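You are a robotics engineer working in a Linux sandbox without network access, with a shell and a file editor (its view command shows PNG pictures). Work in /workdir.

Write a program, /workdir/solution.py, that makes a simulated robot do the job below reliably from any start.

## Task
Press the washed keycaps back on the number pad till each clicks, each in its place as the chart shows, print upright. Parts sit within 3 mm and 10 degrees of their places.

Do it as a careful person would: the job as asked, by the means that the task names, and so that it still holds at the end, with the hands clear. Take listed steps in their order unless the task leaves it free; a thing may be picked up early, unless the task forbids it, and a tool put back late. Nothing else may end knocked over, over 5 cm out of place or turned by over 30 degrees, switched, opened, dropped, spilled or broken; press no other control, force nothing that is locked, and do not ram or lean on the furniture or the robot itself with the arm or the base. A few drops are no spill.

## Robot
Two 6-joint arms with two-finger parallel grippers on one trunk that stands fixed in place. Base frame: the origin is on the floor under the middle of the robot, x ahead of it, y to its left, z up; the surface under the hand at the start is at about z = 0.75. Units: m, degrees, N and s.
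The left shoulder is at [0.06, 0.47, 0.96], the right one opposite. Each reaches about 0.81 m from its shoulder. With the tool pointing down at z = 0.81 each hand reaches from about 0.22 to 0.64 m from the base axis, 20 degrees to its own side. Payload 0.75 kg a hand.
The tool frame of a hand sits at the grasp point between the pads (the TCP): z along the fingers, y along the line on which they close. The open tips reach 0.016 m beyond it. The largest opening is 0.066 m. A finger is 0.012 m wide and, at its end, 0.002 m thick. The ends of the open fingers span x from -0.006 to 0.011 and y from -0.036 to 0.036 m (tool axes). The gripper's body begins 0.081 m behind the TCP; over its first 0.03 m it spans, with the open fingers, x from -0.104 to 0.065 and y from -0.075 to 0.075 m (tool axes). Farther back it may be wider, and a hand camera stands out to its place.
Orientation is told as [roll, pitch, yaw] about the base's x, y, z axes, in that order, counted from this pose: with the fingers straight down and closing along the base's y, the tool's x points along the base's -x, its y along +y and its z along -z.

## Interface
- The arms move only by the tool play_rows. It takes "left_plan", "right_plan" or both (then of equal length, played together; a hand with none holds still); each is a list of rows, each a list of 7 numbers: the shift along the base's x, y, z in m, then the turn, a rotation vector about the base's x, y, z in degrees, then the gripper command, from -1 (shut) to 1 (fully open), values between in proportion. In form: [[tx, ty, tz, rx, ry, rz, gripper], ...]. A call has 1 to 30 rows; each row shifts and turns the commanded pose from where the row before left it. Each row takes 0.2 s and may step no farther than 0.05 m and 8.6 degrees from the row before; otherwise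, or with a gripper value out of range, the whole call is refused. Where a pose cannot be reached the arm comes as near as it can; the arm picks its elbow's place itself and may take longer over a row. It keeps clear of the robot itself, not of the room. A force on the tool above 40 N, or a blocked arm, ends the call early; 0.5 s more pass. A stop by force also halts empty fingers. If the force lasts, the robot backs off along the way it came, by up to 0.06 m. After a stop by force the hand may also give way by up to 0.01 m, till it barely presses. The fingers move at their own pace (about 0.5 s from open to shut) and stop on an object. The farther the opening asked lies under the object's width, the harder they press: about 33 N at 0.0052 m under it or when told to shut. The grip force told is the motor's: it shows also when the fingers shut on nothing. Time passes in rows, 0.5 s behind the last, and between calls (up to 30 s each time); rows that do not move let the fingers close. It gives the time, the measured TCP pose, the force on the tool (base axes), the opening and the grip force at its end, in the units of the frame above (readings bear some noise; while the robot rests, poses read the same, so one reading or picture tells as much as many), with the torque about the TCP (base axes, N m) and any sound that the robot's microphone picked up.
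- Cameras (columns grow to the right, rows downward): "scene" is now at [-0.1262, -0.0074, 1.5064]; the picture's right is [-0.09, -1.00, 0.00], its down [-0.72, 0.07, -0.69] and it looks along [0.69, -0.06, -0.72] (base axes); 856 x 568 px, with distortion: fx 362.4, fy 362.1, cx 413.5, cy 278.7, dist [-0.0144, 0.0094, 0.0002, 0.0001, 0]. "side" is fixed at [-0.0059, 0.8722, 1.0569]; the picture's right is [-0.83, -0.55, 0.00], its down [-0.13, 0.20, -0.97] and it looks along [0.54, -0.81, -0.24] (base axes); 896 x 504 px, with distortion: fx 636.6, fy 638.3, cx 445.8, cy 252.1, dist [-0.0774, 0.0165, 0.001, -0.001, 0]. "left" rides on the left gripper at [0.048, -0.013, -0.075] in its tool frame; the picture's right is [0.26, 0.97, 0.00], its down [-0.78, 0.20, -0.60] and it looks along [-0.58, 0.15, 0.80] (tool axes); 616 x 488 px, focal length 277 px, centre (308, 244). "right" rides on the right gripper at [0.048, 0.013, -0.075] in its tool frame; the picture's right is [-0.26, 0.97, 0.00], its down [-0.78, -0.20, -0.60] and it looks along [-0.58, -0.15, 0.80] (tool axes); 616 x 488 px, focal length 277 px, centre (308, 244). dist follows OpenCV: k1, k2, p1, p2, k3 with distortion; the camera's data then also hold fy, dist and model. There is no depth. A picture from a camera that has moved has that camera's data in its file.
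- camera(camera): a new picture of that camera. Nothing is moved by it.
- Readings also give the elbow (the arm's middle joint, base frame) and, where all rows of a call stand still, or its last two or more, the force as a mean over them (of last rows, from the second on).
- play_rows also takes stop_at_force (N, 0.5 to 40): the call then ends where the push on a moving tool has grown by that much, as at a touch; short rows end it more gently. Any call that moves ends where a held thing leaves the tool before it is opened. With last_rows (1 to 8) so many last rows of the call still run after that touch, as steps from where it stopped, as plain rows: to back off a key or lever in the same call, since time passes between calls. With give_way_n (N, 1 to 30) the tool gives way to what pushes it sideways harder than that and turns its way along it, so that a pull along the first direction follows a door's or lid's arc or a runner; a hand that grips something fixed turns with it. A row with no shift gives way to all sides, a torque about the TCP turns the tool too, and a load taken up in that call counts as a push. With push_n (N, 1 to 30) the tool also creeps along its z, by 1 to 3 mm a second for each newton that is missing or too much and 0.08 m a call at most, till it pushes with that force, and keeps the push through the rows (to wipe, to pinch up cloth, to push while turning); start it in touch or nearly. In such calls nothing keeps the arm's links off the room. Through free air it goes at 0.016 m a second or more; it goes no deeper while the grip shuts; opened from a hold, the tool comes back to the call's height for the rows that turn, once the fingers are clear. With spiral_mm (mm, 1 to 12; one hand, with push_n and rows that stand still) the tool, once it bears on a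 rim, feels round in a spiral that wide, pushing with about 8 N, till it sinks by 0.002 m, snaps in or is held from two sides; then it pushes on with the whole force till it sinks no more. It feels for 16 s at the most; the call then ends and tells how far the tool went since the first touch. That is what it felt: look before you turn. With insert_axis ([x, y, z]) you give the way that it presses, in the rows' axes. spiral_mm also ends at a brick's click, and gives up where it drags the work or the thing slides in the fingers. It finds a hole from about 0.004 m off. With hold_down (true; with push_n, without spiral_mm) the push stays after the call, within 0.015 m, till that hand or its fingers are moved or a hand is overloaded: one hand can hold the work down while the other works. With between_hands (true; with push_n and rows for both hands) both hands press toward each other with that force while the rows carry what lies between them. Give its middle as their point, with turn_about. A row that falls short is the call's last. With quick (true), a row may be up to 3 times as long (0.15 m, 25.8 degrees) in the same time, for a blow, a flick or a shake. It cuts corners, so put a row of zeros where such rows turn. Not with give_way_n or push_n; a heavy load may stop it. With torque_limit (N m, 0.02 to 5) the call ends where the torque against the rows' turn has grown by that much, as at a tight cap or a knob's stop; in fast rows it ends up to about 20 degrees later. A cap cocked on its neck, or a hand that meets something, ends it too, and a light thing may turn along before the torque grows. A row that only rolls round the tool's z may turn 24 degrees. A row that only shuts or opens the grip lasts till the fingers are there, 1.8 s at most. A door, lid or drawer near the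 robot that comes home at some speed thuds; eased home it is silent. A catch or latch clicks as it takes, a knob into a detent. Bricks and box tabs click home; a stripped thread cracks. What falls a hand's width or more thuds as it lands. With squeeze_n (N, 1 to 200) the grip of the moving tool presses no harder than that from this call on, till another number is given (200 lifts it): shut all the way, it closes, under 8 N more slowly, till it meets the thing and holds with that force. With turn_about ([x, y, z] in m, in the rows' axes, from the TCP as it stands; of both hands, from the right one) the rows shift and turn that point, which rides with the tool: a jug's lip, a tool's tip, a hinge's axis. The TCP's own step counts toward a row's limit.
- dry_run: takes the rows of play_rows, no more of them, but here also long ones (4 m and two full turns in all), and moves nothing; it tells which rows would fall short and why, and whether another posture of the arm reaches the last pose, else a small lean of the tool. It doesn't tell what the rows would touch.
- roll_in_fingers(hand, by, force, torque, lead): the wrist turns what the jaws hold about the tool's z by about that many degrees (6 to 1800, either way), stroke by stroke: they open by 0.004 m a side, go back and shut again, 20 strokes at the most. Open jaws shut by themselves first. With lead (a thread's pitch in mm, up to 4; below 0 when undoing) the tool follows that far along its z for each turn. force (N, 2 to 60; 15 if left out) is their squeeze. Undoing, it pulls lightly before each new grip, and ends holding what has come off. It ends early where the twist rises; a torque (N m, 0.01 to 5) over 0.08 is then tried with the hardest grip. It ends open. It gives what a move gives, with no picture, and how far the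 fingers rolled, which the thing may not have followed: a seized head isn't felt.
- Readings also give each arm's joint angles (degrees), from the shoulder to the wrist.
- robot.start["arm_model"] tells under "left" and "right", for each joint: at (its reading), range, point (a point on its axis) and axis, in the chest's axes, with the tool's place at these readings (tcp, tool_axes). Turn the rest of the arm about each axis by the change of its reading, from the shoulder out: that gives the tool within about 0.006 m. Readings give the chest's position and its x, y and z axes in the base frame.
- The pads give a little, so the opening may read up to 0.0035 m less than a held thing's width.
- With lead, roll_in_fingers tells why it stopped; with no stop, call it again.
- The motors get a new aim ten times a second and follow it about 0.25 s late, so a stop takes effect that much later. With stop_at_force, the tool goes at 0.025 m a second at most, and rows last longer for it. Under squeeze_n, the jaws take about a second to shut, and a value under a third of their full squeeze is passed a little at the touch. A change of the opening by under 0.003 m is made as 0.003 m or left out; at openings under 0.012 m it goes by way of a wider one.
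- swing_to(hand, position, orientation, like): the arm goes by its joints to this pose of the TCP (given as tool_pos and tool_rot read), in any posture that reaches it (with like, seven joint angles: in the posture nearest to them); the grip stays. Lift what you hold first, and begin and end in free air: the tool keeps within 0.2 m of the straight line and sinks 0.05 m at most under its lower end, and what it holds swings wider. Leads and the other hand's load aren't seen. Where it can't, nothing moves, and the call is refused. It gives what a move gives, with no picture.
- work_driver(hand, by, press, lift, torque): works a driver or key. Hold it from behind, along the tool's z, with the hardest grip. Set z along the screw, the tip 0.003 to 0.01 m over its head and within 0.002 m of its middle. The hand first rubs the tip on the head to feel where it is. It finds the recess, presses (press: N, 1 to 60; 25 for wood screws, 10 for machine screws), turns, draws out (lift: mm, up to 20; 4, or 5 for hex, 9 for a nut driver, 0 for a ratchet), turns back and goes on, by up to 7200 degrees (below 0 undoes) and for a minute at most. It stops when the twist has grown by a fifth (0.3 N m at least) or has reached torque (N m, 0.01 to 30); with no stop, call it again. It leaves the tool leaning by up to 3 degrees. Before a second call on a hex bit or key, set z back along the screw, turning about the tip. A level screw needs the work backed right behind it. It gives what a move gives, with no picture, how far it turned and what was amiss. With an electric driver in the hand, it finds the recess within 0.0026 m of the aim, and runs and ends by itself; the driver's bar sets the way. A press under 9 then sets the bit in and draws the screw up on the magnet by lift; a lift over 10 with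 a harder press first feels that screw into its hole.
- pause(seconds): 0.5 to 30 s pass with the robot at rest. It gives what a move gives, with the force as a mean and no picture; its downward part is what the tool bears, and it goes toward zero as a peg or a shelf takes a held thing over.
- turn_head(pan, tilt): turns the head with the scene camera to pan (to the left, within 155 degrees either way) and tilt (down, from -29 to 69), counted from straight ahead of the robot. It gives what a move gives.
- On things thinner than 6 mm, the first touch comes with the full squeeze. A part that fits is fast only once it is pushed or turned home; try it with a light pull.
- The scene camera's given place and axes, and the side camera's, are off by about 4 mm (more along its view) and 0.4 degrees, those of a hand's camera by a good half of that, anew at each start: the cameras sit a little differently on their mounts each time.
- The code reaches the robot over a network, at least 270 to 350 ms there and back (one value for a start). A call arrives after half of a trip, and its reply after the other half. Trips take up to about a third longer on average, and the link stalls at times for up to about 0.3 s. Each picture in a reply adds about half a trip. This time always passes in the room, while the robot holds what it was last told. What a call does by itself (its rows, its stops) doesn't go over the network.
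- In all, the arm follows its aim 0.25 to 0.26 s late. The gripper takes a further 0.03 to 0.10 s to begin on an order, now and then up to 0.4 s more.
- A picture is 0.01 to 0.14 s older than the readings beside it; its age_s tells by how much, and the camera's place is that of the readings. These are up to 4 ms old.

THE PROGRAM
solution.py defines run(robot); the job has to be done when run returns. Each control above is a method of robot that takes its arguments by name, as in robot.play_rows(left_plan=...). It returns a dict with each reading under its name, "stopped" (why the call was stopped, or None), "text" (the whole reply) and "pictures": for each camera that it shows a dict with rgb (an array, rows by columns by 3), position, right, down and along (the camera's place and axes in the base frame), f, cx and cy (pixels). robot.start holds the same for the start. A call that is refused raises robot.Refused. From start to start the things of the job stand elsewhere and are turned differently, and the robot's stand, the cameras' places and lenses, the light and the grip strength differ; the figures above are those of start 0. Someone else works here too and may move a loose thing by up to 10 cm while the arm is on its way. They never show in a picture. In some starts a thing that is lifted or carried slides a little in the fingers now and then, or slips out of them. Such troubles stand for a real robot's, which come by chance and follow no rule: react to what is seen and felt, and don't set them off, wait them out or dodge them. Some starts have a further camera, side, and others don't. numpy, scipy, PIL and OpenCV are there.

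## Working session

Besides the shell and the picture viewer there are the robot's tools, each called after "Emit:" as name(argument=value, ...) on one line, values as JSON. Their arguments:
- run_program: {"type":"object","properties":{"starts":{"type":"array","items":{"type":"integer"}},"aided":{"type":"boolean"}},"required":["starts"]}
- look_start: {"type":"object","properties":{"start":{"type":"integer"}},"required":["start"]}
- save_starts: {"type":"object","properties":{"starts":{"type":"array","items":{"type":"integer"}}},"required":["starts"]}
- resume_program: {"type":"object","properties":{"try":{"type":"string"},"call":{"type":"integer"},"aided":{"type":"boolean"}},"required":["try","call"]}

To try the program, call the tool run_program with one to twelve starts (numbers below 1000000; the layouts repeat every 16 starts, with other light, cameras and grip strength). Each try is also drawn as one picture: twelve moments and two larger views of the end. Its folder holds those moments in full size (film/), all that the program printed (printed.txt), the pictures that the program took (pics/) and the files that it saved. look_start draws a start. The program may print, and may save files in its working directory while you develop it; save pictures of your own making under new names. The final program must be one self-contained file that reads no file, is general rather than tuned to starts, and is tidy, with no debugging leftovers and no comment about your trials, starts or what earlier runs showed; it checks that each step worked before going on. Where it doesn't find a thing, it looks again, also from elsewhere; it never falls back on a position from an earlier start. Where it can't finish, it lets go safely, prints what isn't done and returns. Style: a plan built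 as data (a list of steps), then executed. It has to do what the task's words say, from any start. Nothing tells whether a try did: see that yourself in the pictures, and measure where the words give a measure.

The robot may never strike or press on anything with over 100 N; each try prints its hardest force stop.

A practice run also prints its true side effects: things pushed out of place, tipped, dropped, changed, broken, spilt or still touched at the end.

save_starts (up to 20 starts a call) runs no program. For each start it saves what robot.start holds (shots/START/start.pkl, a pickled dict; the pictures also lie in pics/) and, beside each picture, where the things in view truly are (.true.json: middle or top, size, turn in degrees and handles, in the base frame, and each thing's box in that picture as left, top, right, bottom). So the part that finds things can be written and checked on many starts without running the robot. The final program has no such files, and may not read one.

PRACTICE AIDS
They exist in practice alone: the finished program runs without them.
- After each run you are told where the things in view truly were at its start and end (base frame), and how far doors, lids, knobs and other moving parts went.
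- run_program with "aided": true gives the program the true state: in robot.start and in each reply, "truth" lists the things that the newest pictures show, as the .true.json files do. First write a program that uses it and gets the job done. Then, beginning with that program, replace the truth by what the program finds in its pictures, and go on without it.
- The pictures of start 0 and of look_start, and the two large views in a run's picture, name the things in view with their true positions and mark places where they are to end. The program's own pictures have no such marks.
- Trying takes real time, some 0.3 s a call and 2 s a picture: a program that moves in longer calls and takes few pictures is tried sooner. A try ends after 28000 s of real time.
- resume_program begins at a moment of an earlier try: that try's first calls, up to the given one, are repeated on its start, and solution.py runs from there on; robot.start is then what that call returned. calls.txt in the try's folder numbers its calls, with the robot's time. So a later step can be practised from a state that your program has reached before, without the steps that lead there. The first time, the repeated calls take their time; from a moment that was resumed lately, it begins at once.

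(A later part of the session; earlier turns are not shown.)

```bash
cd /workdir && sed -n 620,1020p solution.py
```

```text
def key_marks(view, pad, seated, reach):
    """For each key in sight: how well its print or its stem matches, a point of it and its pixel."""
    between = view.without(seated_solids(pad, seated), 1)
    marks = {}
    for key in CHART:
        if key in seated:
            frame, half, source, image = place(key) @ print_middle(key), PRINT_HALF, view, view.grey
        else:
            frame, half, source, image = place(key, STEM_FOOT), STEM_HALF, between, view.red
        pose = pad @ frame
        seen = source.shows(view.project(pose, grid(half, half)))
        if seen.mean() < 0.5:
            continue
        pattern = legend(key, view.sharpness(pose)) if key in seated else stem((inv(pose) @ view.pose)[:3, 3])
        if abs(pattern[seen]).sum() > 0.85 * abs(pattern).sum():
            patch = sample(image, view.project(pose, grid(half + reach, half + reach)))
            score, offset = peak(correlate(patch, pattern, seen), SCALE)
            marks[key] = score, frame[:3, 3], view.project(pose, offset)
    return marks


def fit_pad(view, pad, seated, spread=(2, 2, 4, 6, 6, 6), reach=6):
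    """Refine the pad's pose. Gives the pose and how many keys bear it out, or 0 if the pad is not there.
    Prints count double, since stems are all alike."""
    prior = pad
    for reach, error in ((reach, 1.5), (2, 0.4), (1, 0.15)):
        marks = key_marks(view, pad, seated, reach)
        good = {key: (point, pixel) for key, (score, point, pixel) in marks.items() if score > 0.7}
        if not good:
            return pad, 0
        clues = [(np.array([point, point]), np.eye(2) / error, np.array([pixel, pixel])) for point, pixel in good.values()]
        pad = adjust(view, pad, clues, prior, spread)
    agreed = [key for key, (point, pixel) in good.items() if norm(view.project(pad, point) - pixel) < 1]
    _, pixels, normals = outline(view.without(seated_solids(pad, seated)), pad, CASE, 6)
    on_edge = find_edges(view.rgb, pixels, normals, 2 * view.sharpness(pad))[1] > 8 if len(pixels) > 20 else [True]
    if len(agreed) < max(0.6 * len(marks), 2) or np.mean(on_edge) < 0.55:
        return pad, 0
    return pad, sum(1 + (key in seated) for key in agreed)


def find_pad(view, near, radius, seated):
    """The pad's pose, searched for within a radius of a pose, or None."""
    hints = []
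    bare = [key for key in CHART if key not in seated]
    if len(bare) > 5:
        points = grid(50, 50, 0.6)
        spots = sum(np.exp(-np.sum((points - place(key, 0)[:3, 3]) ** 2, -1) / 25) for key in bare)
        crimson = np.maximum(view.red - abs(view.rgb[..., 1] - view.rgb[..., 2]), 0)
        hints += [pose for _, pose in scan(view, crimson, [spots], near, radius, 0.6, range(0, 360, 4))[0][:4]]
    if seated:
        boldest = sorted(seated, key=lambda key: (key in GREY_CAPS, -abs(LEGENDS[key]).sum()))[:6]
        for key, pose in legend_hints(view, boldest, near @ shift(0, 0, SEATED_TOP), radius + 45)[:6]:
            hints.append(fit_print(view, key, pose, (1, 1, 20, 20, 20, 5))[0] @ inv(place(key)))
    fits = [fit_pad(view, hint, seated, (3, 3, 10, 20, 20, 10)) for hint in hints]
    pad, count = max(fits, key=lambda fit: fit[1], default=(None, 0))
    return pad if count >= 8 else None


def oddness(view, key, pad, seated, caps):
    """How much each pixel looks like the middle of a stray cap, up to 1, given the pad and the known caps.
    A grey cap has the pad's colour, and shows on it only by its edges and by what it hides."""
    alike = [(pose, SHAPES[other]) for other, pose in (caps | {other: pad @ place(other) for other in seated}).items()
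             if colour_of(other) == colour_of(key)]
    colour, sharpness = likeness(view, key), view.sharpness(pad)
    odd = view.without(alike + [(pad, CASE), (pad @ shift(0, 0, 2), CASE)] * (key in GREY_CAPS), 3).free
    if key in GREY_CAPS:
        smooth = view.without([(pad @ place(other, 0), SWITCH) for other in CHART] + seated_solids(pad, seated), 3).free
        smooth *= 1 - view.without([(pad @ shift(0, 0, CASE_TOP), CASE * [0.88, 0.88, 0])], 1).free
        slope = norm(np.gradient(np.log(blur(view.grey, 0.8) + 15)), axis=0)
        odd = odd + cv2.dilate(smooth * np.clip(slope / 0.04 - 1, 0, 1), np.ones((7, 7)))
    for score, point, _ in key_marks(view, pad, seated, 1).values():
        if score < 0.8:
            middle = np.round(view.project(pad, point)).astype(int).tolist()
            cv2.circle(odd, middle, round(5 * sharpness), float(min(4 * (0.85 - score), 1)), -1)
    return blur(odd * colour, 5 * sharpness) - blur((1 - colour) * view.free, 2.5 * sharpness)


def find_stray(sights, key, points, seated, caps, tried):
    """The one of some points in the pad's frame that is most like the middle of a stray cap, and how much so.
    The sights are views from several sides, each with the pad's pose in it. Places tried in vain count less."""
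    scores = np.mean([sample(oddness(view, key, pad, seated, caps), view.project(pad, points), cv2.INTER_LINEAR)
                      for view, pad in sights], 0)
    for point in tried:
        scores -= 0.15 * np.exp(-np.sum((points - point)[..., :2] ** 2, -1) / 100)
    best = scores >= scores.max() - 0.2 * abs(scores.max())
    best &= norm(points - points.reshape(-1, 3)[scores.argmax()], axis=-1) < 20
    return points[best].mean(0), scores.max()


def height_on_stem(view, key, pad):
    """How high over its seat a cap lies loose on its stem, or None if it is not on it."""
    near = pad @ place(key, SEATED_TOP + 2)
    cap, match, share = fit_cap(view, key, near, near, (8, 8, 5, 1.5, 1.5, 2))
    off = to_vector(inv(pad @ place(key)) @ cap)
    if match > 0.7 and norm(off[:3]) < 15 and norm(off[3:5]) < 2.5 and off[5] < 6:
        return np.clip(off[5], 1, 4)


# ---------------------------------------------------------------- the table from the head camera

TABLE = 750
MAP_SCALE = 0.5
MAP = grid(350, 800, MAP_SCALE) + [550, 0, TABLE]


def top_view(picture):
    """The head camera's picture laid out on the table, and where it has any."""
    axes = np.array([picture['right'], picture['down'], picture['along']])
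    seen = (MAP - 1000 * np.array(picture['position'])) @ axes.T
    flat = seen[..., :2] / np.maximum(seen[..., 2:], 1)
    x, y = np.moveaxis(flat, -1, 0)
    k1, k2, p1, p2, k3 = picture.get('dist', np.zeros(5))
    r2 = x * x + y * y
    flat = flat * (1 + r2 * (k1 + r2 * (k2 + r2 * k3)))[..., None]
    flat += np.stack([2 * p1 * x * y + p2 * (r2 + 2 * x * x), 2 * p2 * x * y + p1 * (r2 + 2 * y * y)], -1)
    pixels = flat * [picture['f'], picture.get('fy', picture['f'])] + [picture['cx'], picture['cy']]
    inside = (r2 < 4) & np.all((pixels >= 0) & (pixels < picture['rgb'].shape[1::-1]), -1)
    return sample(picture['rgb'].astype(np.float32), pixels, cv2.INTER_LINEAR), inside


def patches(mask):
    """The table points of each connected patch of a mask, the largest first."""
    count, labels = cv2.connectedComponents(mask.astype(np.uint8))
    return sorted((MAP[labels == label, :2].astype(np.float32) for label in range(1, count)), key=len, reverse=True)


def overview(picture):
    """The corners of each tray, the middle of the pad if its red stems show, and for each point of
    the map how far the bare table reaches around it."""
    top, inside = top_view(picture)
    grey = top.mean(2)
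    white = np.median(top[inside & (grey > np.percentile(grey[inside], 70))], 0)
    red, green, blue = np.moveaxis(blur(top / white, 1), -1, 0)
    total = red + green + blue + 0.1
    bluish = inside & ((blue - red) / total > 0.1) & (total < 1.8)
    bluish = cv2.morphologyEx(bluish.astype(np.uint8), cv2.MORPH_OPEN, np.ones((5, 5)))
    trays = [cv2.boxPoints(cv2.minAreaRect(patch)) for patch in patches(bluish)[:2]
             if len(patch) > 15000 * MAP_SCALE ** 2]
    crimson = inside & ((red - green - abs(green - blue)) / total > 0.04) & (total < 1.2)
    stems = patches(cv2.morphologyEx(crimson.astype(np.uint8), cv2.MORPH_CLOSE, np.ones((11, 11))))
    pad = stems[0].mean(0) if stems and len(stems[0]) > 1200 * MAP_SCALE ** 2 else None
    _, labels = cv2.connectedComponents((inside & (total > 1.8)).astype(np.uint8))
    bare = labels == np.bincount(labels[labels > 0], minlength=1).argmax()
    return trays, pad, cv2.distanceTransform(bare.astype(np.uint8), cv2.DIST_L2, 5) / MAP_SCALE


# ---------------------------------------------------------------- the arms

UPPER_ARM, FOREARM, HAND = np.array([59.55, 0, 300]), 300, 199.7
STIFFNESS = np.array([43, 265, 227, 10.4, 80, 10.4])  # of the joints, N m per radian
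DOWN = pitch(180)
OPEN = 66
TIP = np.array([3.7, 0, 15.2])  # between the ends of the fingers, in the tool's frame
# One finger, counted from its gripping face, and three edges of its outline as the hand camera sees it.
FINGER = np.vstack([box((-1.2, 8.7), (0, 2), (15.3,)), box((-10.8, 14.2), (2.5, 13.7), (-12,)),
                    box((-24, 21), (6, 28), (-48,))])
FINGER_EDGES = np.array([[[9.314, 3.455, 12], [14.194, 13.688, -12]], [[8.5, 0.253, 15.395], [2, 0.064, 14.99]],
                         [[-2.673, 0.547, 11], [-20.795, 5.487, -40]]])


class Trouble(Exception):
    """Something did not go as planned."""


def fingers(points, opening):
    return [(points + [0, opening / 2, 0]) * [1, side, 1] for side in (1, -1)]


class Arm:
    """One arm, steered in joint angles (radians) with allowance for the friction and give of its joints."""

    def __init__(self, robot, hand):
        model = robot.start['arm_model'][hand]
        self.robot, self.hand, self.side = robot, hand, 1 if hand == 'left' else -1
        self.shoulder = 1000 * (np.array(model['point'][1]) + robot.start['chest position'])
        self.signs = np.where([1, 0, 0, 1, 0, 1], model['axis'][0][2], 1)
        self.mount = shift(47.7, -12.7 * self.side, -75.45)
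        self.mount[:3, :3] = Rotation.from_matrix([[0.256 * self.side, -0.7757, -0.5768],
                                                   [0.9667, 0.2055 * self.side, 0.1525 * self.side],
                                                   [0, -0.5967, 0.8025]]).as_matrix()
        self.aim, self.joint_aims, self.trim = None, None, np.zeros(6)
        self.gap, self.white = OPEN, None
        self.clicked, self.pops = False, []
        self.read(robot.start)

    def links(self, q):
        waist = shift(*self.shoulder) @ turn(2, q[..., 0])
        upper = waist @ turn(1, q[..., 1])
        elbow = upper @ shift(*UPPER_ARM) @ turn(1, q[..., 2])
        forearm = elbow @ shift(0, 0, FOREARM) @ turn(2, q[..., 3])
        wrist = forearm @ turn(1, q[..., 4])
        return waist, upper, elbow, forearm, wrist, wrist @ turn(2, q[..., 5]) @ shift(0, 0, HAND)

    def forward(self, q):
        return self.links(q)[5]

    def jacobian(self, q, point=np.zeros(3)):
        """How each joint moves a point of the tool (three rows) and turns the tool (three rows)."""
        links = self.links(q)
        axes = np.array([link[:3, axis] for link, axis in zip(links, (2, 1, 1, 2, 1, 2))])
        levers = carry(links[5], point) - np.array([link[:3, 3] for link in links])
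        return np.vstack([np.cross(axes, levers).T, axes.T])

    def inverse(self, poses):
        """The joint angles for poses of the tool, NaN where they are out of reach."""
        x, y, z = np.moveaxis(poses[..., :3, 3] - HAND * poses[..., :3, 2] - self.shoulder, -1, 0)
        upper, crank = norm(UPPER_ARM), np.arctan2(UPPER_ARM[0], UPPER_ARM[2])
        with np.errstate(invalid='ignore'):
            bend = np.arccos((x * x + y * y + z * z - upper ** 2 - FOREARM ** 2) / (2 * upper * FOREARM))
        waist, elbow = np.arctan2(y, x), bend + crank
        lift = np.arctan2(np.hypot(x, y), z) - np.arctan2(FOREARM * np.sin(bend), upper + FOREARM * np.cos(bend)) - crank
        rest = turn(1, -lift - elbow) @ turn(2, -waist) @ poses
        return np.stack([waist, lift, elbow, np.arctan2(rest[..., 1, 2], rest[..., 0, 2]),
                         np.arccos(np.clip(rest[..., 2, 2], -1, 1)), np.arctan2(rest[..., 2, 1], -rest[..., 2, 0])], -1)

    def read(self, reply):
        """Take the joint angles from a reply, refined by the finer reading of the tool's position."""
        q = np.radians(np.delete(reply[self.hand + '_joint angles'], 2)) * self.signs
        slopes = self.jacobian(q)[:3]
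        miss = 1000 * np.array(reply[self.hand + '_tool_pos']) - self.forward(q)[:3, 3]
        self.joints = q + slopes.T @ np.linalg.solve(slopes @ slopes.T + 290 ** 2 * np.eye(3), miss)
        self.pose = self.forward(self.joints)
        self.opening = 1000 * reply[self.hand + '_opening']
        self.load = reply[self.hand + '_contact_force'][2]
        self.listen(reply)

    def listen(self, reply):
        """A cap snaps as it goes home, and pops as it comes off."""
        self.clicked |= 'snap' in str(reply.get('heard'))
        if 'pop' in str(reply.get('heard')):
            self.pops.append(carry(self.pose, TIP))

    def call(self, control, **arguments):
        try:
            reply = control(**arguments)
        except self.robot.Refused as refusal:
            self.aim = None
            raise Trouble(f'a move of the {self.hand} arm was refused: {refusal}') from None
        self.read(reply)
        if reply['stopped']:
            self.aim = None
            raise Trouble(f'the {self.hand} arm was {reply["stopped"]}')

    def swing(self, pose):
        """Swing through free air, which also tells where the arm is aimed."""
        orientation = Rotation.from_matrix((pose @ DOWN)[:3, :3]).as_euler('xyz', degrees=True)
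        self.call(self.robot.swing_to, hand=self.hand, position=(pose[:3, 3] / 1000).tolist(),
                  orientation=orientation.tolist())
        self.aim, self.joint_aims = pose, self.inverse(pose)

    def play(self, aims):
        rows = []
        for at, to in zip([self.aim, *aims], aims):
            step = np.r_[(to - at)[:3, 3] / 1000, to_vector(to @ inv(at))[:3]]
            count = 1 + int(max(norm(step[:3]) / 0.049, norm(step[3:]) / 8.5))
            rows += [step / count] * count
        self.play_rows(rows)
        self.aim = aims[-1]

    def play_rows(self, rows, **options):
        rows = [[*map(float, row), float(2 * self.gap / OPEN - 1)] for row in rows]
        for first in range(0, len(rows), 30):
            self.call(self.robot.play_rows, **{self.hand + '_plan': rows[first:first + 30]}, **options)

    def slack(self, q):
        """The middle and half the width of the band in which a joint's aim may lie without moving it."""
        reach = norm((self.forward(q)[:3, 3] - self.shoulder)[:2])
        middle = np.radians([0, 0.25 - 0.0029 * reach, -0.35, 0, -0.05, 0])
        return middle + self.trim, np.radians([0.15, 0.2 + 0.0013 * reach, 0.38, 0.1, 0.1, 0.06])

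    def move(self, goal, pace=35, still=()):
        """Move to joint angles, by at most pace mm a row, and settle there. Still joints keep their aims."""
        if np.isnan(goal).any():
            raise Trouble(f'a pose is out of the {self.hand} arm\'s reach')
        start, target = self.joints, self.forward(goal)
        middle, half = self.slack(goal)
        for joint in still:
            middle[joint] = self.joint_aims[joint] - goal[joint]
        self.joint_aims = goal + middle
        way = np.clip((goal - start) / np.radians(0.06), -1, 1)
        for count in itertools.count(1):
            shares = np.linspace(0, 1, count + 1)[1:]
            path = start + shares[:, None] * (goal - start)
            poses = self.forward(path)
            dip = self.pose[2, 3] + shares * (target - self.pose)[2, 3] - poses[:, 2, 3]
            path[:, 1] -= np.maximum(dip, 0) / norm((poses[:, :3, 3] - self.shoulder)[:, :2], axis=1)
            aims = self.forward(path + middle + way * half)
            steps = np.array([to_vector(inv(at) @ to) for at, to in zip([self.pose, *poses], poses)])
            if norm(steps[:, 3:], axis=1).max() <= pace and norm(steps[:, :3], axis=1).max() <= 6.5:
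                break
        self.play([*aims, aims[-1], aims[-1], self.forward(self.joint_aims)])

    def go(self, pose, pace=35):
        self.move(self.inverse(pose), pace)

    def nearby(self, q, pose, point):
        """Joint angles close to q that bring a point of the tool and the tool's heading to where a pose
        has them. The waist and the elbow, whose friction spoils small moves, stay as they are."""
        q, used = q.copy(), [1, 3, 4, 5]
        for _ in range(4):
            now = self.forward(q)
            miss = np.r_[carry(pose, point) - carry(now, point), np.radians(to_vector(pose @ inv(now))[2])]
            q[used] += np.linalg.solve(self.jacobian(q, point)[np.ix_([0, 1, 2, 5], used)], miss)
        return q

    def approach(self, pose, height):
        """Go to that far above a pose, from where small moves lead on to it."""
        self.move(self.nearby(self.inverse(pose), shift(0, 0, height) @ pose, TIP), pace=18)

    def rise(self, height):
        self.nudge(shift(0, 0, height) @ self.pose, TIP, False)

    def nudge(self, pose, point, free=True):
        """A small exact move of a point of the tool. Gives the error that is left. Moves through free air
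        also teach how this arm's joints sag."""
        start, goal = self.joints, self.nearby(self.joints, pose, point)
        self.move(goal, pace=8, still=(0, 2))
        error = carry(self.pose, point) - carry(pose, point)
        if free and max(norm(error[:2]), error[2]) < 4:
            moved = np.array([0, goal[1] - start[1] > np.radians(0.2) or error[2] < -2.5, 0, 1, 1, 1])
            self.trim = self.trim + 0.2 * moved * np.clip(goal - self.joints, -0.005, 0.005)
        return error

    def press(self, goal, force):
        """Push down with about that force, at joint angles where the tool meets something. The push is aimed
        a little outwards, since the arm gives way inwards, and sways to and fro to find the straight way."""
        outward = np.array([np.cos(goal[0]), np.sin(goal[0]), 0])
        shares, slants = [0.2, 0.4, 0.6, 0.8, 1, 1, 1, 1, 1, 1, 1, 1], [0.25] * 6 + [0.45, 0.45, 0.05, 0.05, 0.25, 0.25]
        pushes = force * np.array([share * (slant * outward - [0, 0, 1]) for share, slant in zip(shares, slants)])
        self.play(self.forward(goal + self.slack(goal)[0] + pushes @ self.jacobian(goal, TIP)[:3] / 1000 / STIFFNESS))

    def get_clear(self):
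        """After a call that ended early: rise, and find out again where the arm is aimed."""
        self.play_rows([[0, 0, 0.01, 0, 0, 0]] * 2 + [[0, 0, 0.03, 0, 0, 0]] * 4)
        self.swing(shift(0, 0, 20) @ self.pose)

    def relax(self):
        self.move(self.joints)

    def set_gap(self, gap, **options):
        self.gap = gap
        self.play_rows([np.zeros(6)], **options)

    def grip(self, squeeze):
        self.set_gap(0, squeeze_n=squeeze)

    def look(self):
        """A picture of the hand's camera, with the fingers hidden."""
        reply = self.robot.camera(camera=self.hand)
        self.listen(reply)
        rgb = reply['pictures'][self.hand]['rgb']
        view = View(rgb, self.pose @ self.mount, self.white)
        return view.without([(self.pose, finger) for finger in fingers(FINGER, self.opening)], 3)

    def calibrate(self, view):
        """Over the bare table, take its colour and find how the camera sits on the hand, from the outline
        of the open fingers. True if that shows well."""
        self.white = np.median(view.rgb[view.free * view.grey > np.median(view.grey[view.free > 0])], 0)
        shares = [np.linspace(0.08, 0.92, count)[:, None] for count in (14, 6, 14)]
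        points = np.vstack([a + share * (b - a) for (a, b), share in zip(FINGER_EDGES, shares)])
        ahead = np.vstack([a + (share + 0.01) * (b - a) for (a, b), share in zip(FINGER_EDGES, shares)])
        inside = np.tile([3, 5, -2], (len(points), 1))
        points, ahead, inside = (np.vstack(fingers(part, self.opening)) for part in (points, ahead, inside))
        pose = self.pose
        for reach in (22, 12, 6, 3, 2):
            pixels = view.project(pose, points)
            normals = (view.project(pose, ahead) - pixels)[:, ::-1] * [1, -1]
            outward = np.sign(np.sum((pixels - view.project(pose, inside)) * normals, 1))
            normals *= (outward / norm(normals, axis=1))[:, None]
            offsets, _ = find_edges(np.log(view.grey + 15) if reach > 3 else view.grey, pixels, normals, reach, 1)
            clue = points, normals / max(0.3, reach / 6), pixels + offsets[:, None] * normals
            pose = adjust(view, pose, [clue], self.pose, (0.15, 0.15, 0.15, 3, 3, 3))
        if np.mean(abs(offsets) < 0.7) < 0.85:
            return False
        self.mount = inv(pose) @ view.pose
        return True


# ---------------------------------------------------------------- choosing grips

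GRIP_DEPTH = 8.7  # of the fingertips under a cap's top; only that low down are its sides steep
CLEARANCE, RELEASE = 10, 6  # by how much the fingers are wider than a cap to take it, and to let it go
CRUISE = TABLE + 75  # height of the fingertips on the way
SOCKET = np.array([0, 0, -CAP_HEIGHT])
# Outermost points of the hand's body and its camera, and points all over a finger's end, in the tool's frame.
HAND_BODY = np.vstack([box((-104,), (-25, 25), (-85, -111)), box((65,), (-30, 30), (-70, -111)),
                       box((-35, 35), (-75, 75), (-81, -111))])
FINGER_END = np.vstack([np.linspace(ring[:2], ring[2:], 4).reshape(-1, 3)
                        for ring in np.linspace(FINGER[:4], FINGER[4:8], 10)])
CROWDING_COST, DETOUR_COST, SETBACK_COST = 25, 5, 2
RIGHTING = shift(0, 0, -4) @ pitch(70) @ shift(0, 0, 7)  # a turn after which a tumbled cap falls on its next face

Grip = collections.namedtuple('Grip', 'quarter lean aside tool cost')


def grips(key):
    """The ways to hold a cap: the quarter turn and the lean of the hand, how far aside from a long cap's
    middle it holds, and so its pose in the cap's frame. A leaning fingertip holds with its lower corner."""
    found = []
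    for quarter, lean in itertools.product(range(0, 360, 90), range(-30, 41, 5)):
        corner = TIP - [4 * np.clip(lean / 15, -1, 1), 0, 0]
```

```bash
cd /workdir && sed -n 1020,1400p solution.py
```

```text
        corner = TIP - [4 * np.clip(lean / 15, -1, 1), 0, 0]
        for aside in (0, -8, 8, -11, 11) if stretch(key)[quarter // 90 % 2] else (0,):
            tool = yaw(quarter) @ shift(aside, 0, -GRIP_DEPTH) @ pitch(lean) @ DOWN @ shift(*-corner)
            found.append(Grip(quarter, lean, aside, tool, (lean / 12) ** 2 - lean / 40 + abs(aside) / 2))
    return found


def grip_depth(held):
    """How far the fingertips reach under the top of a cap that has this pose in the tool's frame."""
    return -carry(inv(held), TIP + box((-5, 5), (0,), (0,)))[:, 2].min()


def grip_width(key, held):
    return np.ptp(carry(held, SHAPES[key])[:, 1])


def raised(tools, z=CRUISE):
    """The same poses of the tool with the fingertips at a height."""
    tools = tools.copy()
    tools[..., 2, 3] = z - tools[..., 2, :3] @ TIP
    return tools


def strain(arm, tools, wall):
    """How awkward poses of the tool are for an arm; infinite near its limits or near an obstacle.
    A stretched arm is inexact. The wall is the line x = wall[0] * y + wall[1] beyond which things may stand."""
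    _, lift, elbow, forearm, wrist, spin = np.moveaxis(np.degrees(arm.inverse(tools)), -1, 0)
    x, y, z = np.moveaxis(tools[..., :3, :3] @ HAND_BODY.T + tools[..., :3, 3:], -2, 0)
    beyond = np.max(x - np.maximum(np.polyval(wall, y), tools[..., :1, 3] - 25), -1)
    clear = (beyond < 45) & np.all(z > np.where(x < 205, TABLE + 105, TABLE + 22), -1)
    within = (lift < 66) & (elbow > 32) & (abs(forearm) < 120) & (wrist > 22) & (wrist < 120) & (abs(spin) < 163)
    excess = np.maximum([(lift - 58) / 4, (66 - elbow) / 7, (40 - wrist) / 10, beyond / 20], 0)
    return np.where(clear & within, np.sum(excess ** 2, 0) + (spin / 160) ** 4, np.inf)


def handling_costs(arm, tools, wall):
    """The cost of coming down to each of an array of poses of the tool."""
    return np.maximum(strain(arm, tools, wall), strain(arm, raised(tools), wall))


def shortfall(tool, openings, seated):
    """By how much a pose of the tool in the pad's frame is too low for the fingers to move through
    some openings clear of the stems and the seated caps."""
    points = carry(tool, np.vstack([finger for opening in openings for finger in fingers(FINGER_END, opening)]))
    return np.max(relief(points, seated) - points[:, 2])


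def is_crowded(key, held, seated):
    """Whether seated caps are in the way of the fingers that hold a cap at its place and open there."""
    tool, width = place(key) @ inv(held), grip_width(key, held)
    with_caps, without = (shortfall(tool, (width, width + RELEASE), caps) for caps in (seated, ()))
    return with_caps > max(without, 0)


def is_hindered(tool, opening, pad, seated, caps):
    """Whether the open fingers would come down on the pad or on one of some loose caps."""
    ends = carry(tool, np.vstack(fingers(FINGER_END[:32], opening)))
    return shortfall(inv(pad) @ tool, [opening], seated) > 0 or any(
        np.all(abs(carry(inv(cap), ends) - SOCKET / 2)[:, :2] < 10 + stretch(key), 1).any() for key, cap in caps.items())


def meets_rim(tool, opening, trays):
    """Whether the open fingers stand across the rim of a tray that is close by."""
    tips = carry(tool, np.vstack(fingers(TIP, opening)))[:, :2]
    return any(abs(inset(tray, tips).mean()) < opening / 2 + 10 and np.ptp(inset(tray, tips)) > 0.75 * opening
               for tray in trays)


def lacks_room(key, grip, seated):
    return any(is_crowded(key, shift(x, 0, 0) @ inv(grip.tool), seated) for x in (-1, 1))


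def seating_cost(key, grip, seated):
    """The cost of a grip at a key: few keys on the camera's side, or no room for the fingers."""
    frame = inv(place(key) @ yaw(grip.quarter))
    in_sight = sum((frame @ place(other))[0, 3] < grip.aside - 5 for other in CHART)
    return 6 / (in_sight + 0.4) + CROWDING_COST * lacks_room(key, grip, seated)


# ---------------------------------------------------------------- the job

LIGHT_SQUEEZE, FIRM_SQUEEZE = 7, 33
PRESSES = (20, 27)


class Job:
    """What is known of the pad and the caps, and the steps that the plan is made of."""

    def __init__(self, robot):
        self.robot = robot
        self.arms = [Arm(robot, 'left'), Arm(robot, 'right')]
        self.working = None  # the arm that is out of its resting place
        self.held = None  # key and pose in the tool's frame of the cap in the working hand
        self.caps = {}  # poses of the loose caps
        self.last_seen = {}  # where on the table to begin looking for a cap
        self.seated = set()
        self.askew = False  # whether a seated cap has looked out of place
        self.doubtful = set()  # caps that have come off their stems, or may have
        self.pads = {}  # the pad's pose as each arm has it; their readings differ by millimetres and degrees
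        self.pad_lost, self.in_trouble = True, False
        self.trays, self.pad_hint, self.wall, self.room = [], None, None, None
        self.groped = []  # points where the fingers have felt for a stray cap
        self.setbacks = collections.Counter()  # how often each way of doing a step has led to trouble

    # ------------------------------------------------------------ moving about

    @staticmethod
    def resting_place(arm):
        return shift(330, 560 * arm.side, TABLE + 210) @ DOWN

    def use(self, arm):
        """Make room for an arm: only one is out of its resting place at a time."""
        if self.working not in (None, arm):
            self.working.go(self.resting_place(self.working))
        self.working = arm

    def look_at(self, point, height=85, angles=(0, 45, -45, 90, -90), arms=None, ahead=10):
        """Bring the handier camera over a point of the table. Gives the arm and its picture, or None."""
        options = []
        for arm, angle, lean in itertools.product(arms or self.arms, angles, (0, 20, -20, 40, -40)):
            outward = np.degrees(np.arctan2(*(point - arm.shoulder[:2])[::-1]))
            tool = (shift(*point, TABLE + 15) @ yaw(outward + angle) @ pitch(lean) @ shift(ahead, 0, height - 15)
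                    @ DOWN @ shift(*-TIP))
            cost = strain(arm, tool, self.wall) + (lean - 5) ** 2 / 300 + abs(angle - angles[0]) / 45
            options.append((cost + 0.5 * (arm is not self.working), arm, tool))
        cost, arm, tool = min(options, key=lambda option: option[0])
        if not np.isfinite(cost):
            return None
        self.use(arm)
        arm.gap = OPEN
        arm.go(tool)
        return arm, arm.look()

    # ------------------------------------------------------------ finding things

    def wake(self):
        """Swing both arms aside and measure how their cameras sit."""
        for arm in self.arms:
            arm.swing(self.resting_place(arm))
        for arm in self.arms:
            self.use(arm)
            for y, angle in (330, 90), (250, 90), (250, 130), (150, 60):
                arm.go(shift(290, y * arm.side, TABLE + 100) @ yaw(-angle * arm.side) @ DOWN)
                if arm.calibrate(arm.look()):
                    break
            arm.go(self.resting_place(arm))
            self.working = None

    def survey_table(self):
        """Find the trays and the free part of the table with the head camera."""
        for pan, tilt in (0, 52), (15, 48), (-15, 48):
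            self.robot.turn_head(pan=pan, tilt=tilt)
            self.trays, self.pad_hint, self.room = overview(self.robot.camera(camera='scene')['pictures']['scene'])
            if len(self.trays) == 2:
                break
        if not self.trays:
            raise Trouble('no tray is to be seen')
        far = np.vstack([tray[np.argsort(tray[:, 0])[2:]] for tray in self.trays])
        self.wall = np.polyfit(far[:, 1], far[:, 0], 1)

    def table_points(self, first):
        """Points that cover the table in front of the robot, from the nearest to a given one."""
        points = [np.array([x, y]) for y in range(-480, 481, 120) for x in np.linspace(290, np.polyval(self.wall, y) - 40, 3)]
        return [first] + sorted(points, key=lambda point: norm(point - first))

    def note_pad(self, arm, pad):
        if not self.pads or norm((pad - self.pads[arm])[:2, 3]) > 15:
            self.pads = dict.fromkeys(self.arms, pad)
        self.pads[arm] = pad

    def locate_pad(self):
        """Look for the pad all over the table, unless its place is known."""
        if not self.pad_lost:
            return
        middle = np.mean([tray.mean(0) for tray in self.trays], 0)
        first = self.pads[self.working or self.arms[0]][:2, 3] if self.pads else middle if self.pad_hint is None else self.pad_hint
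        for point in self.table_points(first):
            if sight := self.look_at(point, 110):
                arm, view = sight
                pad = find_pad(view, shift(*point, TABLE - PAD_FOOT), 110, self.seated)
                if pad is not None:
                    self.pads, self.pad_lost = dict.fromkeys(self.arms, pad), False
                    return
        raise Trouble('the pad is not to be found')

    def loose(self):
        return [key for key in CHART if key not in self.seated]

    def note_caps(self, found):
        """Take note of loose caps, and forget those that were thought to lie in their places."""
        found = {key: cap for key, cap in found.items()
                 if key not in self.seated and self.is_open(cap[:2, 3]) and not self.is_on_pad(cap[:2, 3], 0)}
        self.caps = {key: cap for key, cap in self.caps.items()
                     if all(norm(middle_of(cap) - middle_of(other)) > 14 for other in found.values())} | found
        self.last_seen.update({key: cap[:2, 3] for key, cap in found.items()})

    def is_on_pad(self, point, margin):
        return any(inset(carry(pad, CASE)[:, :2], point) > -margin for pad in self.pads.values())

    def is_open(self, point):
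        """Whether a point lies among the trays or on the bare table, and not on or close to other things."""
        room, beyond = self.room.flat[norm(MAP[..., :2] - point, axis=-1).argmin()], point[0] - np.polyval(self.wall, point[1])
        return len(self.trays) < 2 or inset(np.vstack(self.trays), point) > -25 or beyond < 70 and room > max(beyond, 12)

    def floor_at(self, point):
        """The height of the tray or the table at a point, as the arms read it."""
        return TABLE + (4 if any(inset(tray, point) > 0 for tray in self.trays) else -2)

    def spot_caps(self, view, point, radius):
        self.note_caps(find_caps(view, self.loose(), shift(*point, self.floor_at(point) + CAP_HEIGHT), radius))

    def locate_caps(self):
        """Read the caps on the trays."""
        for tray in self.trays:
            for corner in tray:
                point = tray.mean(0) + 0.33 * (corner - tray.mean(0))
                if len(self.caps) < len(self.loose()) and (sight := self.look_at(point)):
                    self.spot_caps(sight[1], point, 80)

    def search_table(self, key, point, oddities):
        """Look for a cap around a point, and then closely at whatever has its colour. What has its colour
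        and is no cap lying flat joins the oddities."""
        if not (sight := self.look_at(point, 120)):
            return
        self.spot_caps(sight[1], point, 110)
        for blob in blobs(sight[1], key, point, 125):
            known = oddities + [middle_of(cap)[:2] for cap in self.caps.values()]
            if key in self.caps or any(norm(blob - other) < 14 for other in known) or self.is_on_pad(blob, 3):
                continue
            if self.is_open(blob) and (closer := self.look_at(blob)):
                self.spot_caps(closer[1], blob, 30)
                if key not in self.caps:
                    blob = next(iter(blobs(closer[1], key, blob, 25)), None)
                    found = {} if blob is None else find_lying(closer[1], key, blob, self.floor_at(blob))
                    self.note_caps(found)
                    oddities += [blob] * (blob is not None and not found)

    def search(self, key):
        """Look for a cap on the pad and all over the table, starting where it was last. If it lies on the pad
        or askew, clear it away from there."""
        if self.setbacks['search', key] < 2:
            points, oddities = self.table_points(self.last_seen.get(key, self.trays[0].mean(0))), []
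            turn_of_pad = 0 if self.is_on_pad(points[0], 15) else 1 if self.is_on_pad(points[0], 120) else 4
            for count, point in enumerate(points):
                if count == turn_of_pad and key in self.last_seen and self.search_pad(key, 0.48):
                    return
                self.search_table(key, point, oddities)
                if key in self.caps:
                    return
            if any(self.clear_oddity(key, point) for point in oddities) or self.search_pad(key, 0.15):
                return
        self.setbacks['search', key] += 1
        raise Trouble(f'the {key} cap is not to be found')

    def look_around(self, point):
        """Views of a point from up to three sides, all by the same arm."""
        views, arms = [], self.arms
        for angle in 0, 75, -75:
            if sight := self.look_at(point, 95, (angle, 0.7 * angle, 1.4 * angle), arms, -12):
                arms = sight[:1]
                views.append(sight[1])
        return views

    def spot_stray(self, sights, key, points):
        """The likeliest middle of a stray cap among points in the pad's frame, and how likely it is."""
        pad = self.pads[self.working]
        tried = [carry(inv(pad), point) for point in self.groped]
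        middle, score = find_stray(sights, key, points, self.seated, self.caps, tried)
        return carry(pad, middle), score

    def search_pad(self, key, least_score):
        """If a cap lies on its stem press it home, and if elsewhere on the pad take it off. True if it was there."""
        sights = []
        for view in self.look_around(self.pads[self.working or self.arms[0]][:2, 3]):
            sights.append((view, self.sight_pad(self.working, view, False)))
            if height_on_stem(view, key, sights[-1][1]) is not None:
                self.press_in_place(key)
                return True
        if not sights:
            return False
        points = grid(80, 90, 0.5).reshape(-1, 1, 3) + [0, 4, 0] + box((0,), (0,), range(3, 14, 2))
        points[..., 2] += np.maximum(relief(points, self.seated), PAD_FOOT)
        middle, score = self.spot_stray(sights, key, points)
        if score < least_score or not self.is_on_pad(middle[:2], 16):
            return False
        self.clear_away([self.working], key, middle)
        return True

    def clear_oddity(self, key, point):
        """If something of a cap's colour and size lies askew at a point of the table, move it. True if so."""
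        views = self.look_around(point)
        if len(views) < 2:
            return False
        pad = self.pads[self.working]
        points = grid(20, 20, 0.5).reshape(-1, 1, 3) + [*point, self.floor_at(point)] + box((0,), (0,), range(8, 21, 2))
        middle, score = self.spot_stray([(view, pad) for view in views], key, carry(inv(pad), points))
        if score < 0.25:
            return False
        self.clear_away([self.working], key, middle)
        return True

    def sight_cap(self, arm, key, close):
        """Measure a loose cap that should lie under the hand."""
        view, near = arm.look(), self.caps.pop(key)
        floor = self.floor_at(near[:2, 3])
        if is_upright(near):
            near = shift(0, 0, floor + CAP_HEIGHT - near[2, 3]) @ near
            found = find_caps(view, [key], near, 4, 0) if close else find_caps(view, self.loose(), near, 25)
            if key not in found and (blob := next(iter(blobs(view, key, near[:2, 3], 25)), None)) is not None:
                found |= find_lying(view, key, blob, floor)
        else:
            cap = follow_lying(view, key, resting(key, near, floor), 12 if close else 40)
            found = {} if cap is None else {key: cap}
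        self.note_caps(found)
        if key not in self.caps or norm(to_vector(inv(near) @ found[key]) / [30, 30, 30, 40, 40, 40]) > 1:
            raise Trouble(f'the {key} cap is not where it was')
        return found[key]

    def sight_held(self, arm, view):
        """Measure how the cap sits in the fingers. True if it is there and held well enough."""
        key, held = self.held
        before = arm.pose @ held
        fits = [fit_cap(view, key, before, before, (3, 3, 3, 1.5, 1.5, 1.5))]
        if fits[0][1] < 0.85:
            fits += [fit_cap(view, key, hint, before, (15, 15, 15, 5, 5, 5))
                     for _, hint in legend_hints(view, [key], before, 4, 30)[:3]]
        pose, match, share = max(fits, key=lambda fit: fit[1] + 0.3 * fit[2])
        if match > 0.65:
            self.held = key, inv(arm.pose) @ pose
        return match > 0.65 and grip_depth(self.held[1]) > 3

    def check_grip(self, arm, view):
        if not self.sight_held(arm, view):
            raise Trouble(f'the {self.held[0]} cap does not sit in the fingers as it should')

    def has_slid(self, arm, view):
        key, held = self.held
        before = arm.pose @ held
        pose, match = fit_print(view, key, before, (0.2, 0.2, 1, 1, 1, 0.1))
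        return match < 0.65 or norm(to_vector(inv(before) @ pose)[2:5] / [2.5, 0.35, 0.35]) > 1

    def sight_pad(self, arm, view, close):
        """Measure the pad under the hand; if it is not where it was, look for it in the same picture."""
        before = self.pads[arm]
        if self.held:
            view = view.without([(arm.pose @ self.held[1], SHAPES[self.held[0]])])
        pad, count = fit_pad(view, before, self.seated, *([(0.7, 0.7, 1, 1.5, 1.5, 1), 3] if close else []))
        if count < (2 if close else 6):
            pad = find_pad(view, before, 120, self.seated)
        if pad is None:
            self.pad_lost = True
            raise Trouble('the pad is not where it was')
        self.note_pad(arm, pad)
        return pad

    def print_matches(self, arm, view):
        """How well the print of each seated cap in sight shows in its place."""
        marks = key_marks(view, self.sight_pad(arm, view, False), self.seated, 1)
        return {key: mark[0] for key, mark in marks.items() if key in self.seated}

    # ------------------------------------------------------------ planning a cap's way

    def free_spots(self):
        """Poses for a cap on the bare table, well away from everything else."""
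        points, room = MAP[::20, ::15], self.room[::20, ::15]
        points = points[(room > 45) & (points[..., 0] < np.polyval(self.wall, points[..., 1]) - 100) & (abs(points[..., 1]) < 330)]
        taken = [(pad, 130) for pad in self.pads.values()] + [(cap, 60) for cap in self.caps.values()]
        return np.array([shift(*point[:2], TABLE + CAP_HEIGHT) @ yaw(angle) for point in points for angle in range(0, 360, 30)
                         if all(norm(point[:2] - thing[:2, 3]) > distance for thing, distance in taken)])

    def setback_costs(self, step, key, arm, options):
        return SETBACK_COST * np.square([self.setbacks[step, key, arm.hand, grip.quarter] for grip in options])

    def is_blocked(self, arm, key, tool, gap):
        """Whether the open fingers would come down on something else than a cap."""
        others = {other: cap for other, cap in self.caps.items() if other != key and norm((cap - tool)[:2, 3]) < 70}
        return is_hindered(tool, gap, self.pads[arm], self.seated, others) or meets_rim(tool, gap, self.trays)

    def route(self, key):
        """The arm and the grip for a cap, the tool's pose in the cap's frame, and where the cap is to be put down
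        if it cannot go straight to its stem: to be taken by another grip, or to be turned over. None if no grip will do."""
```

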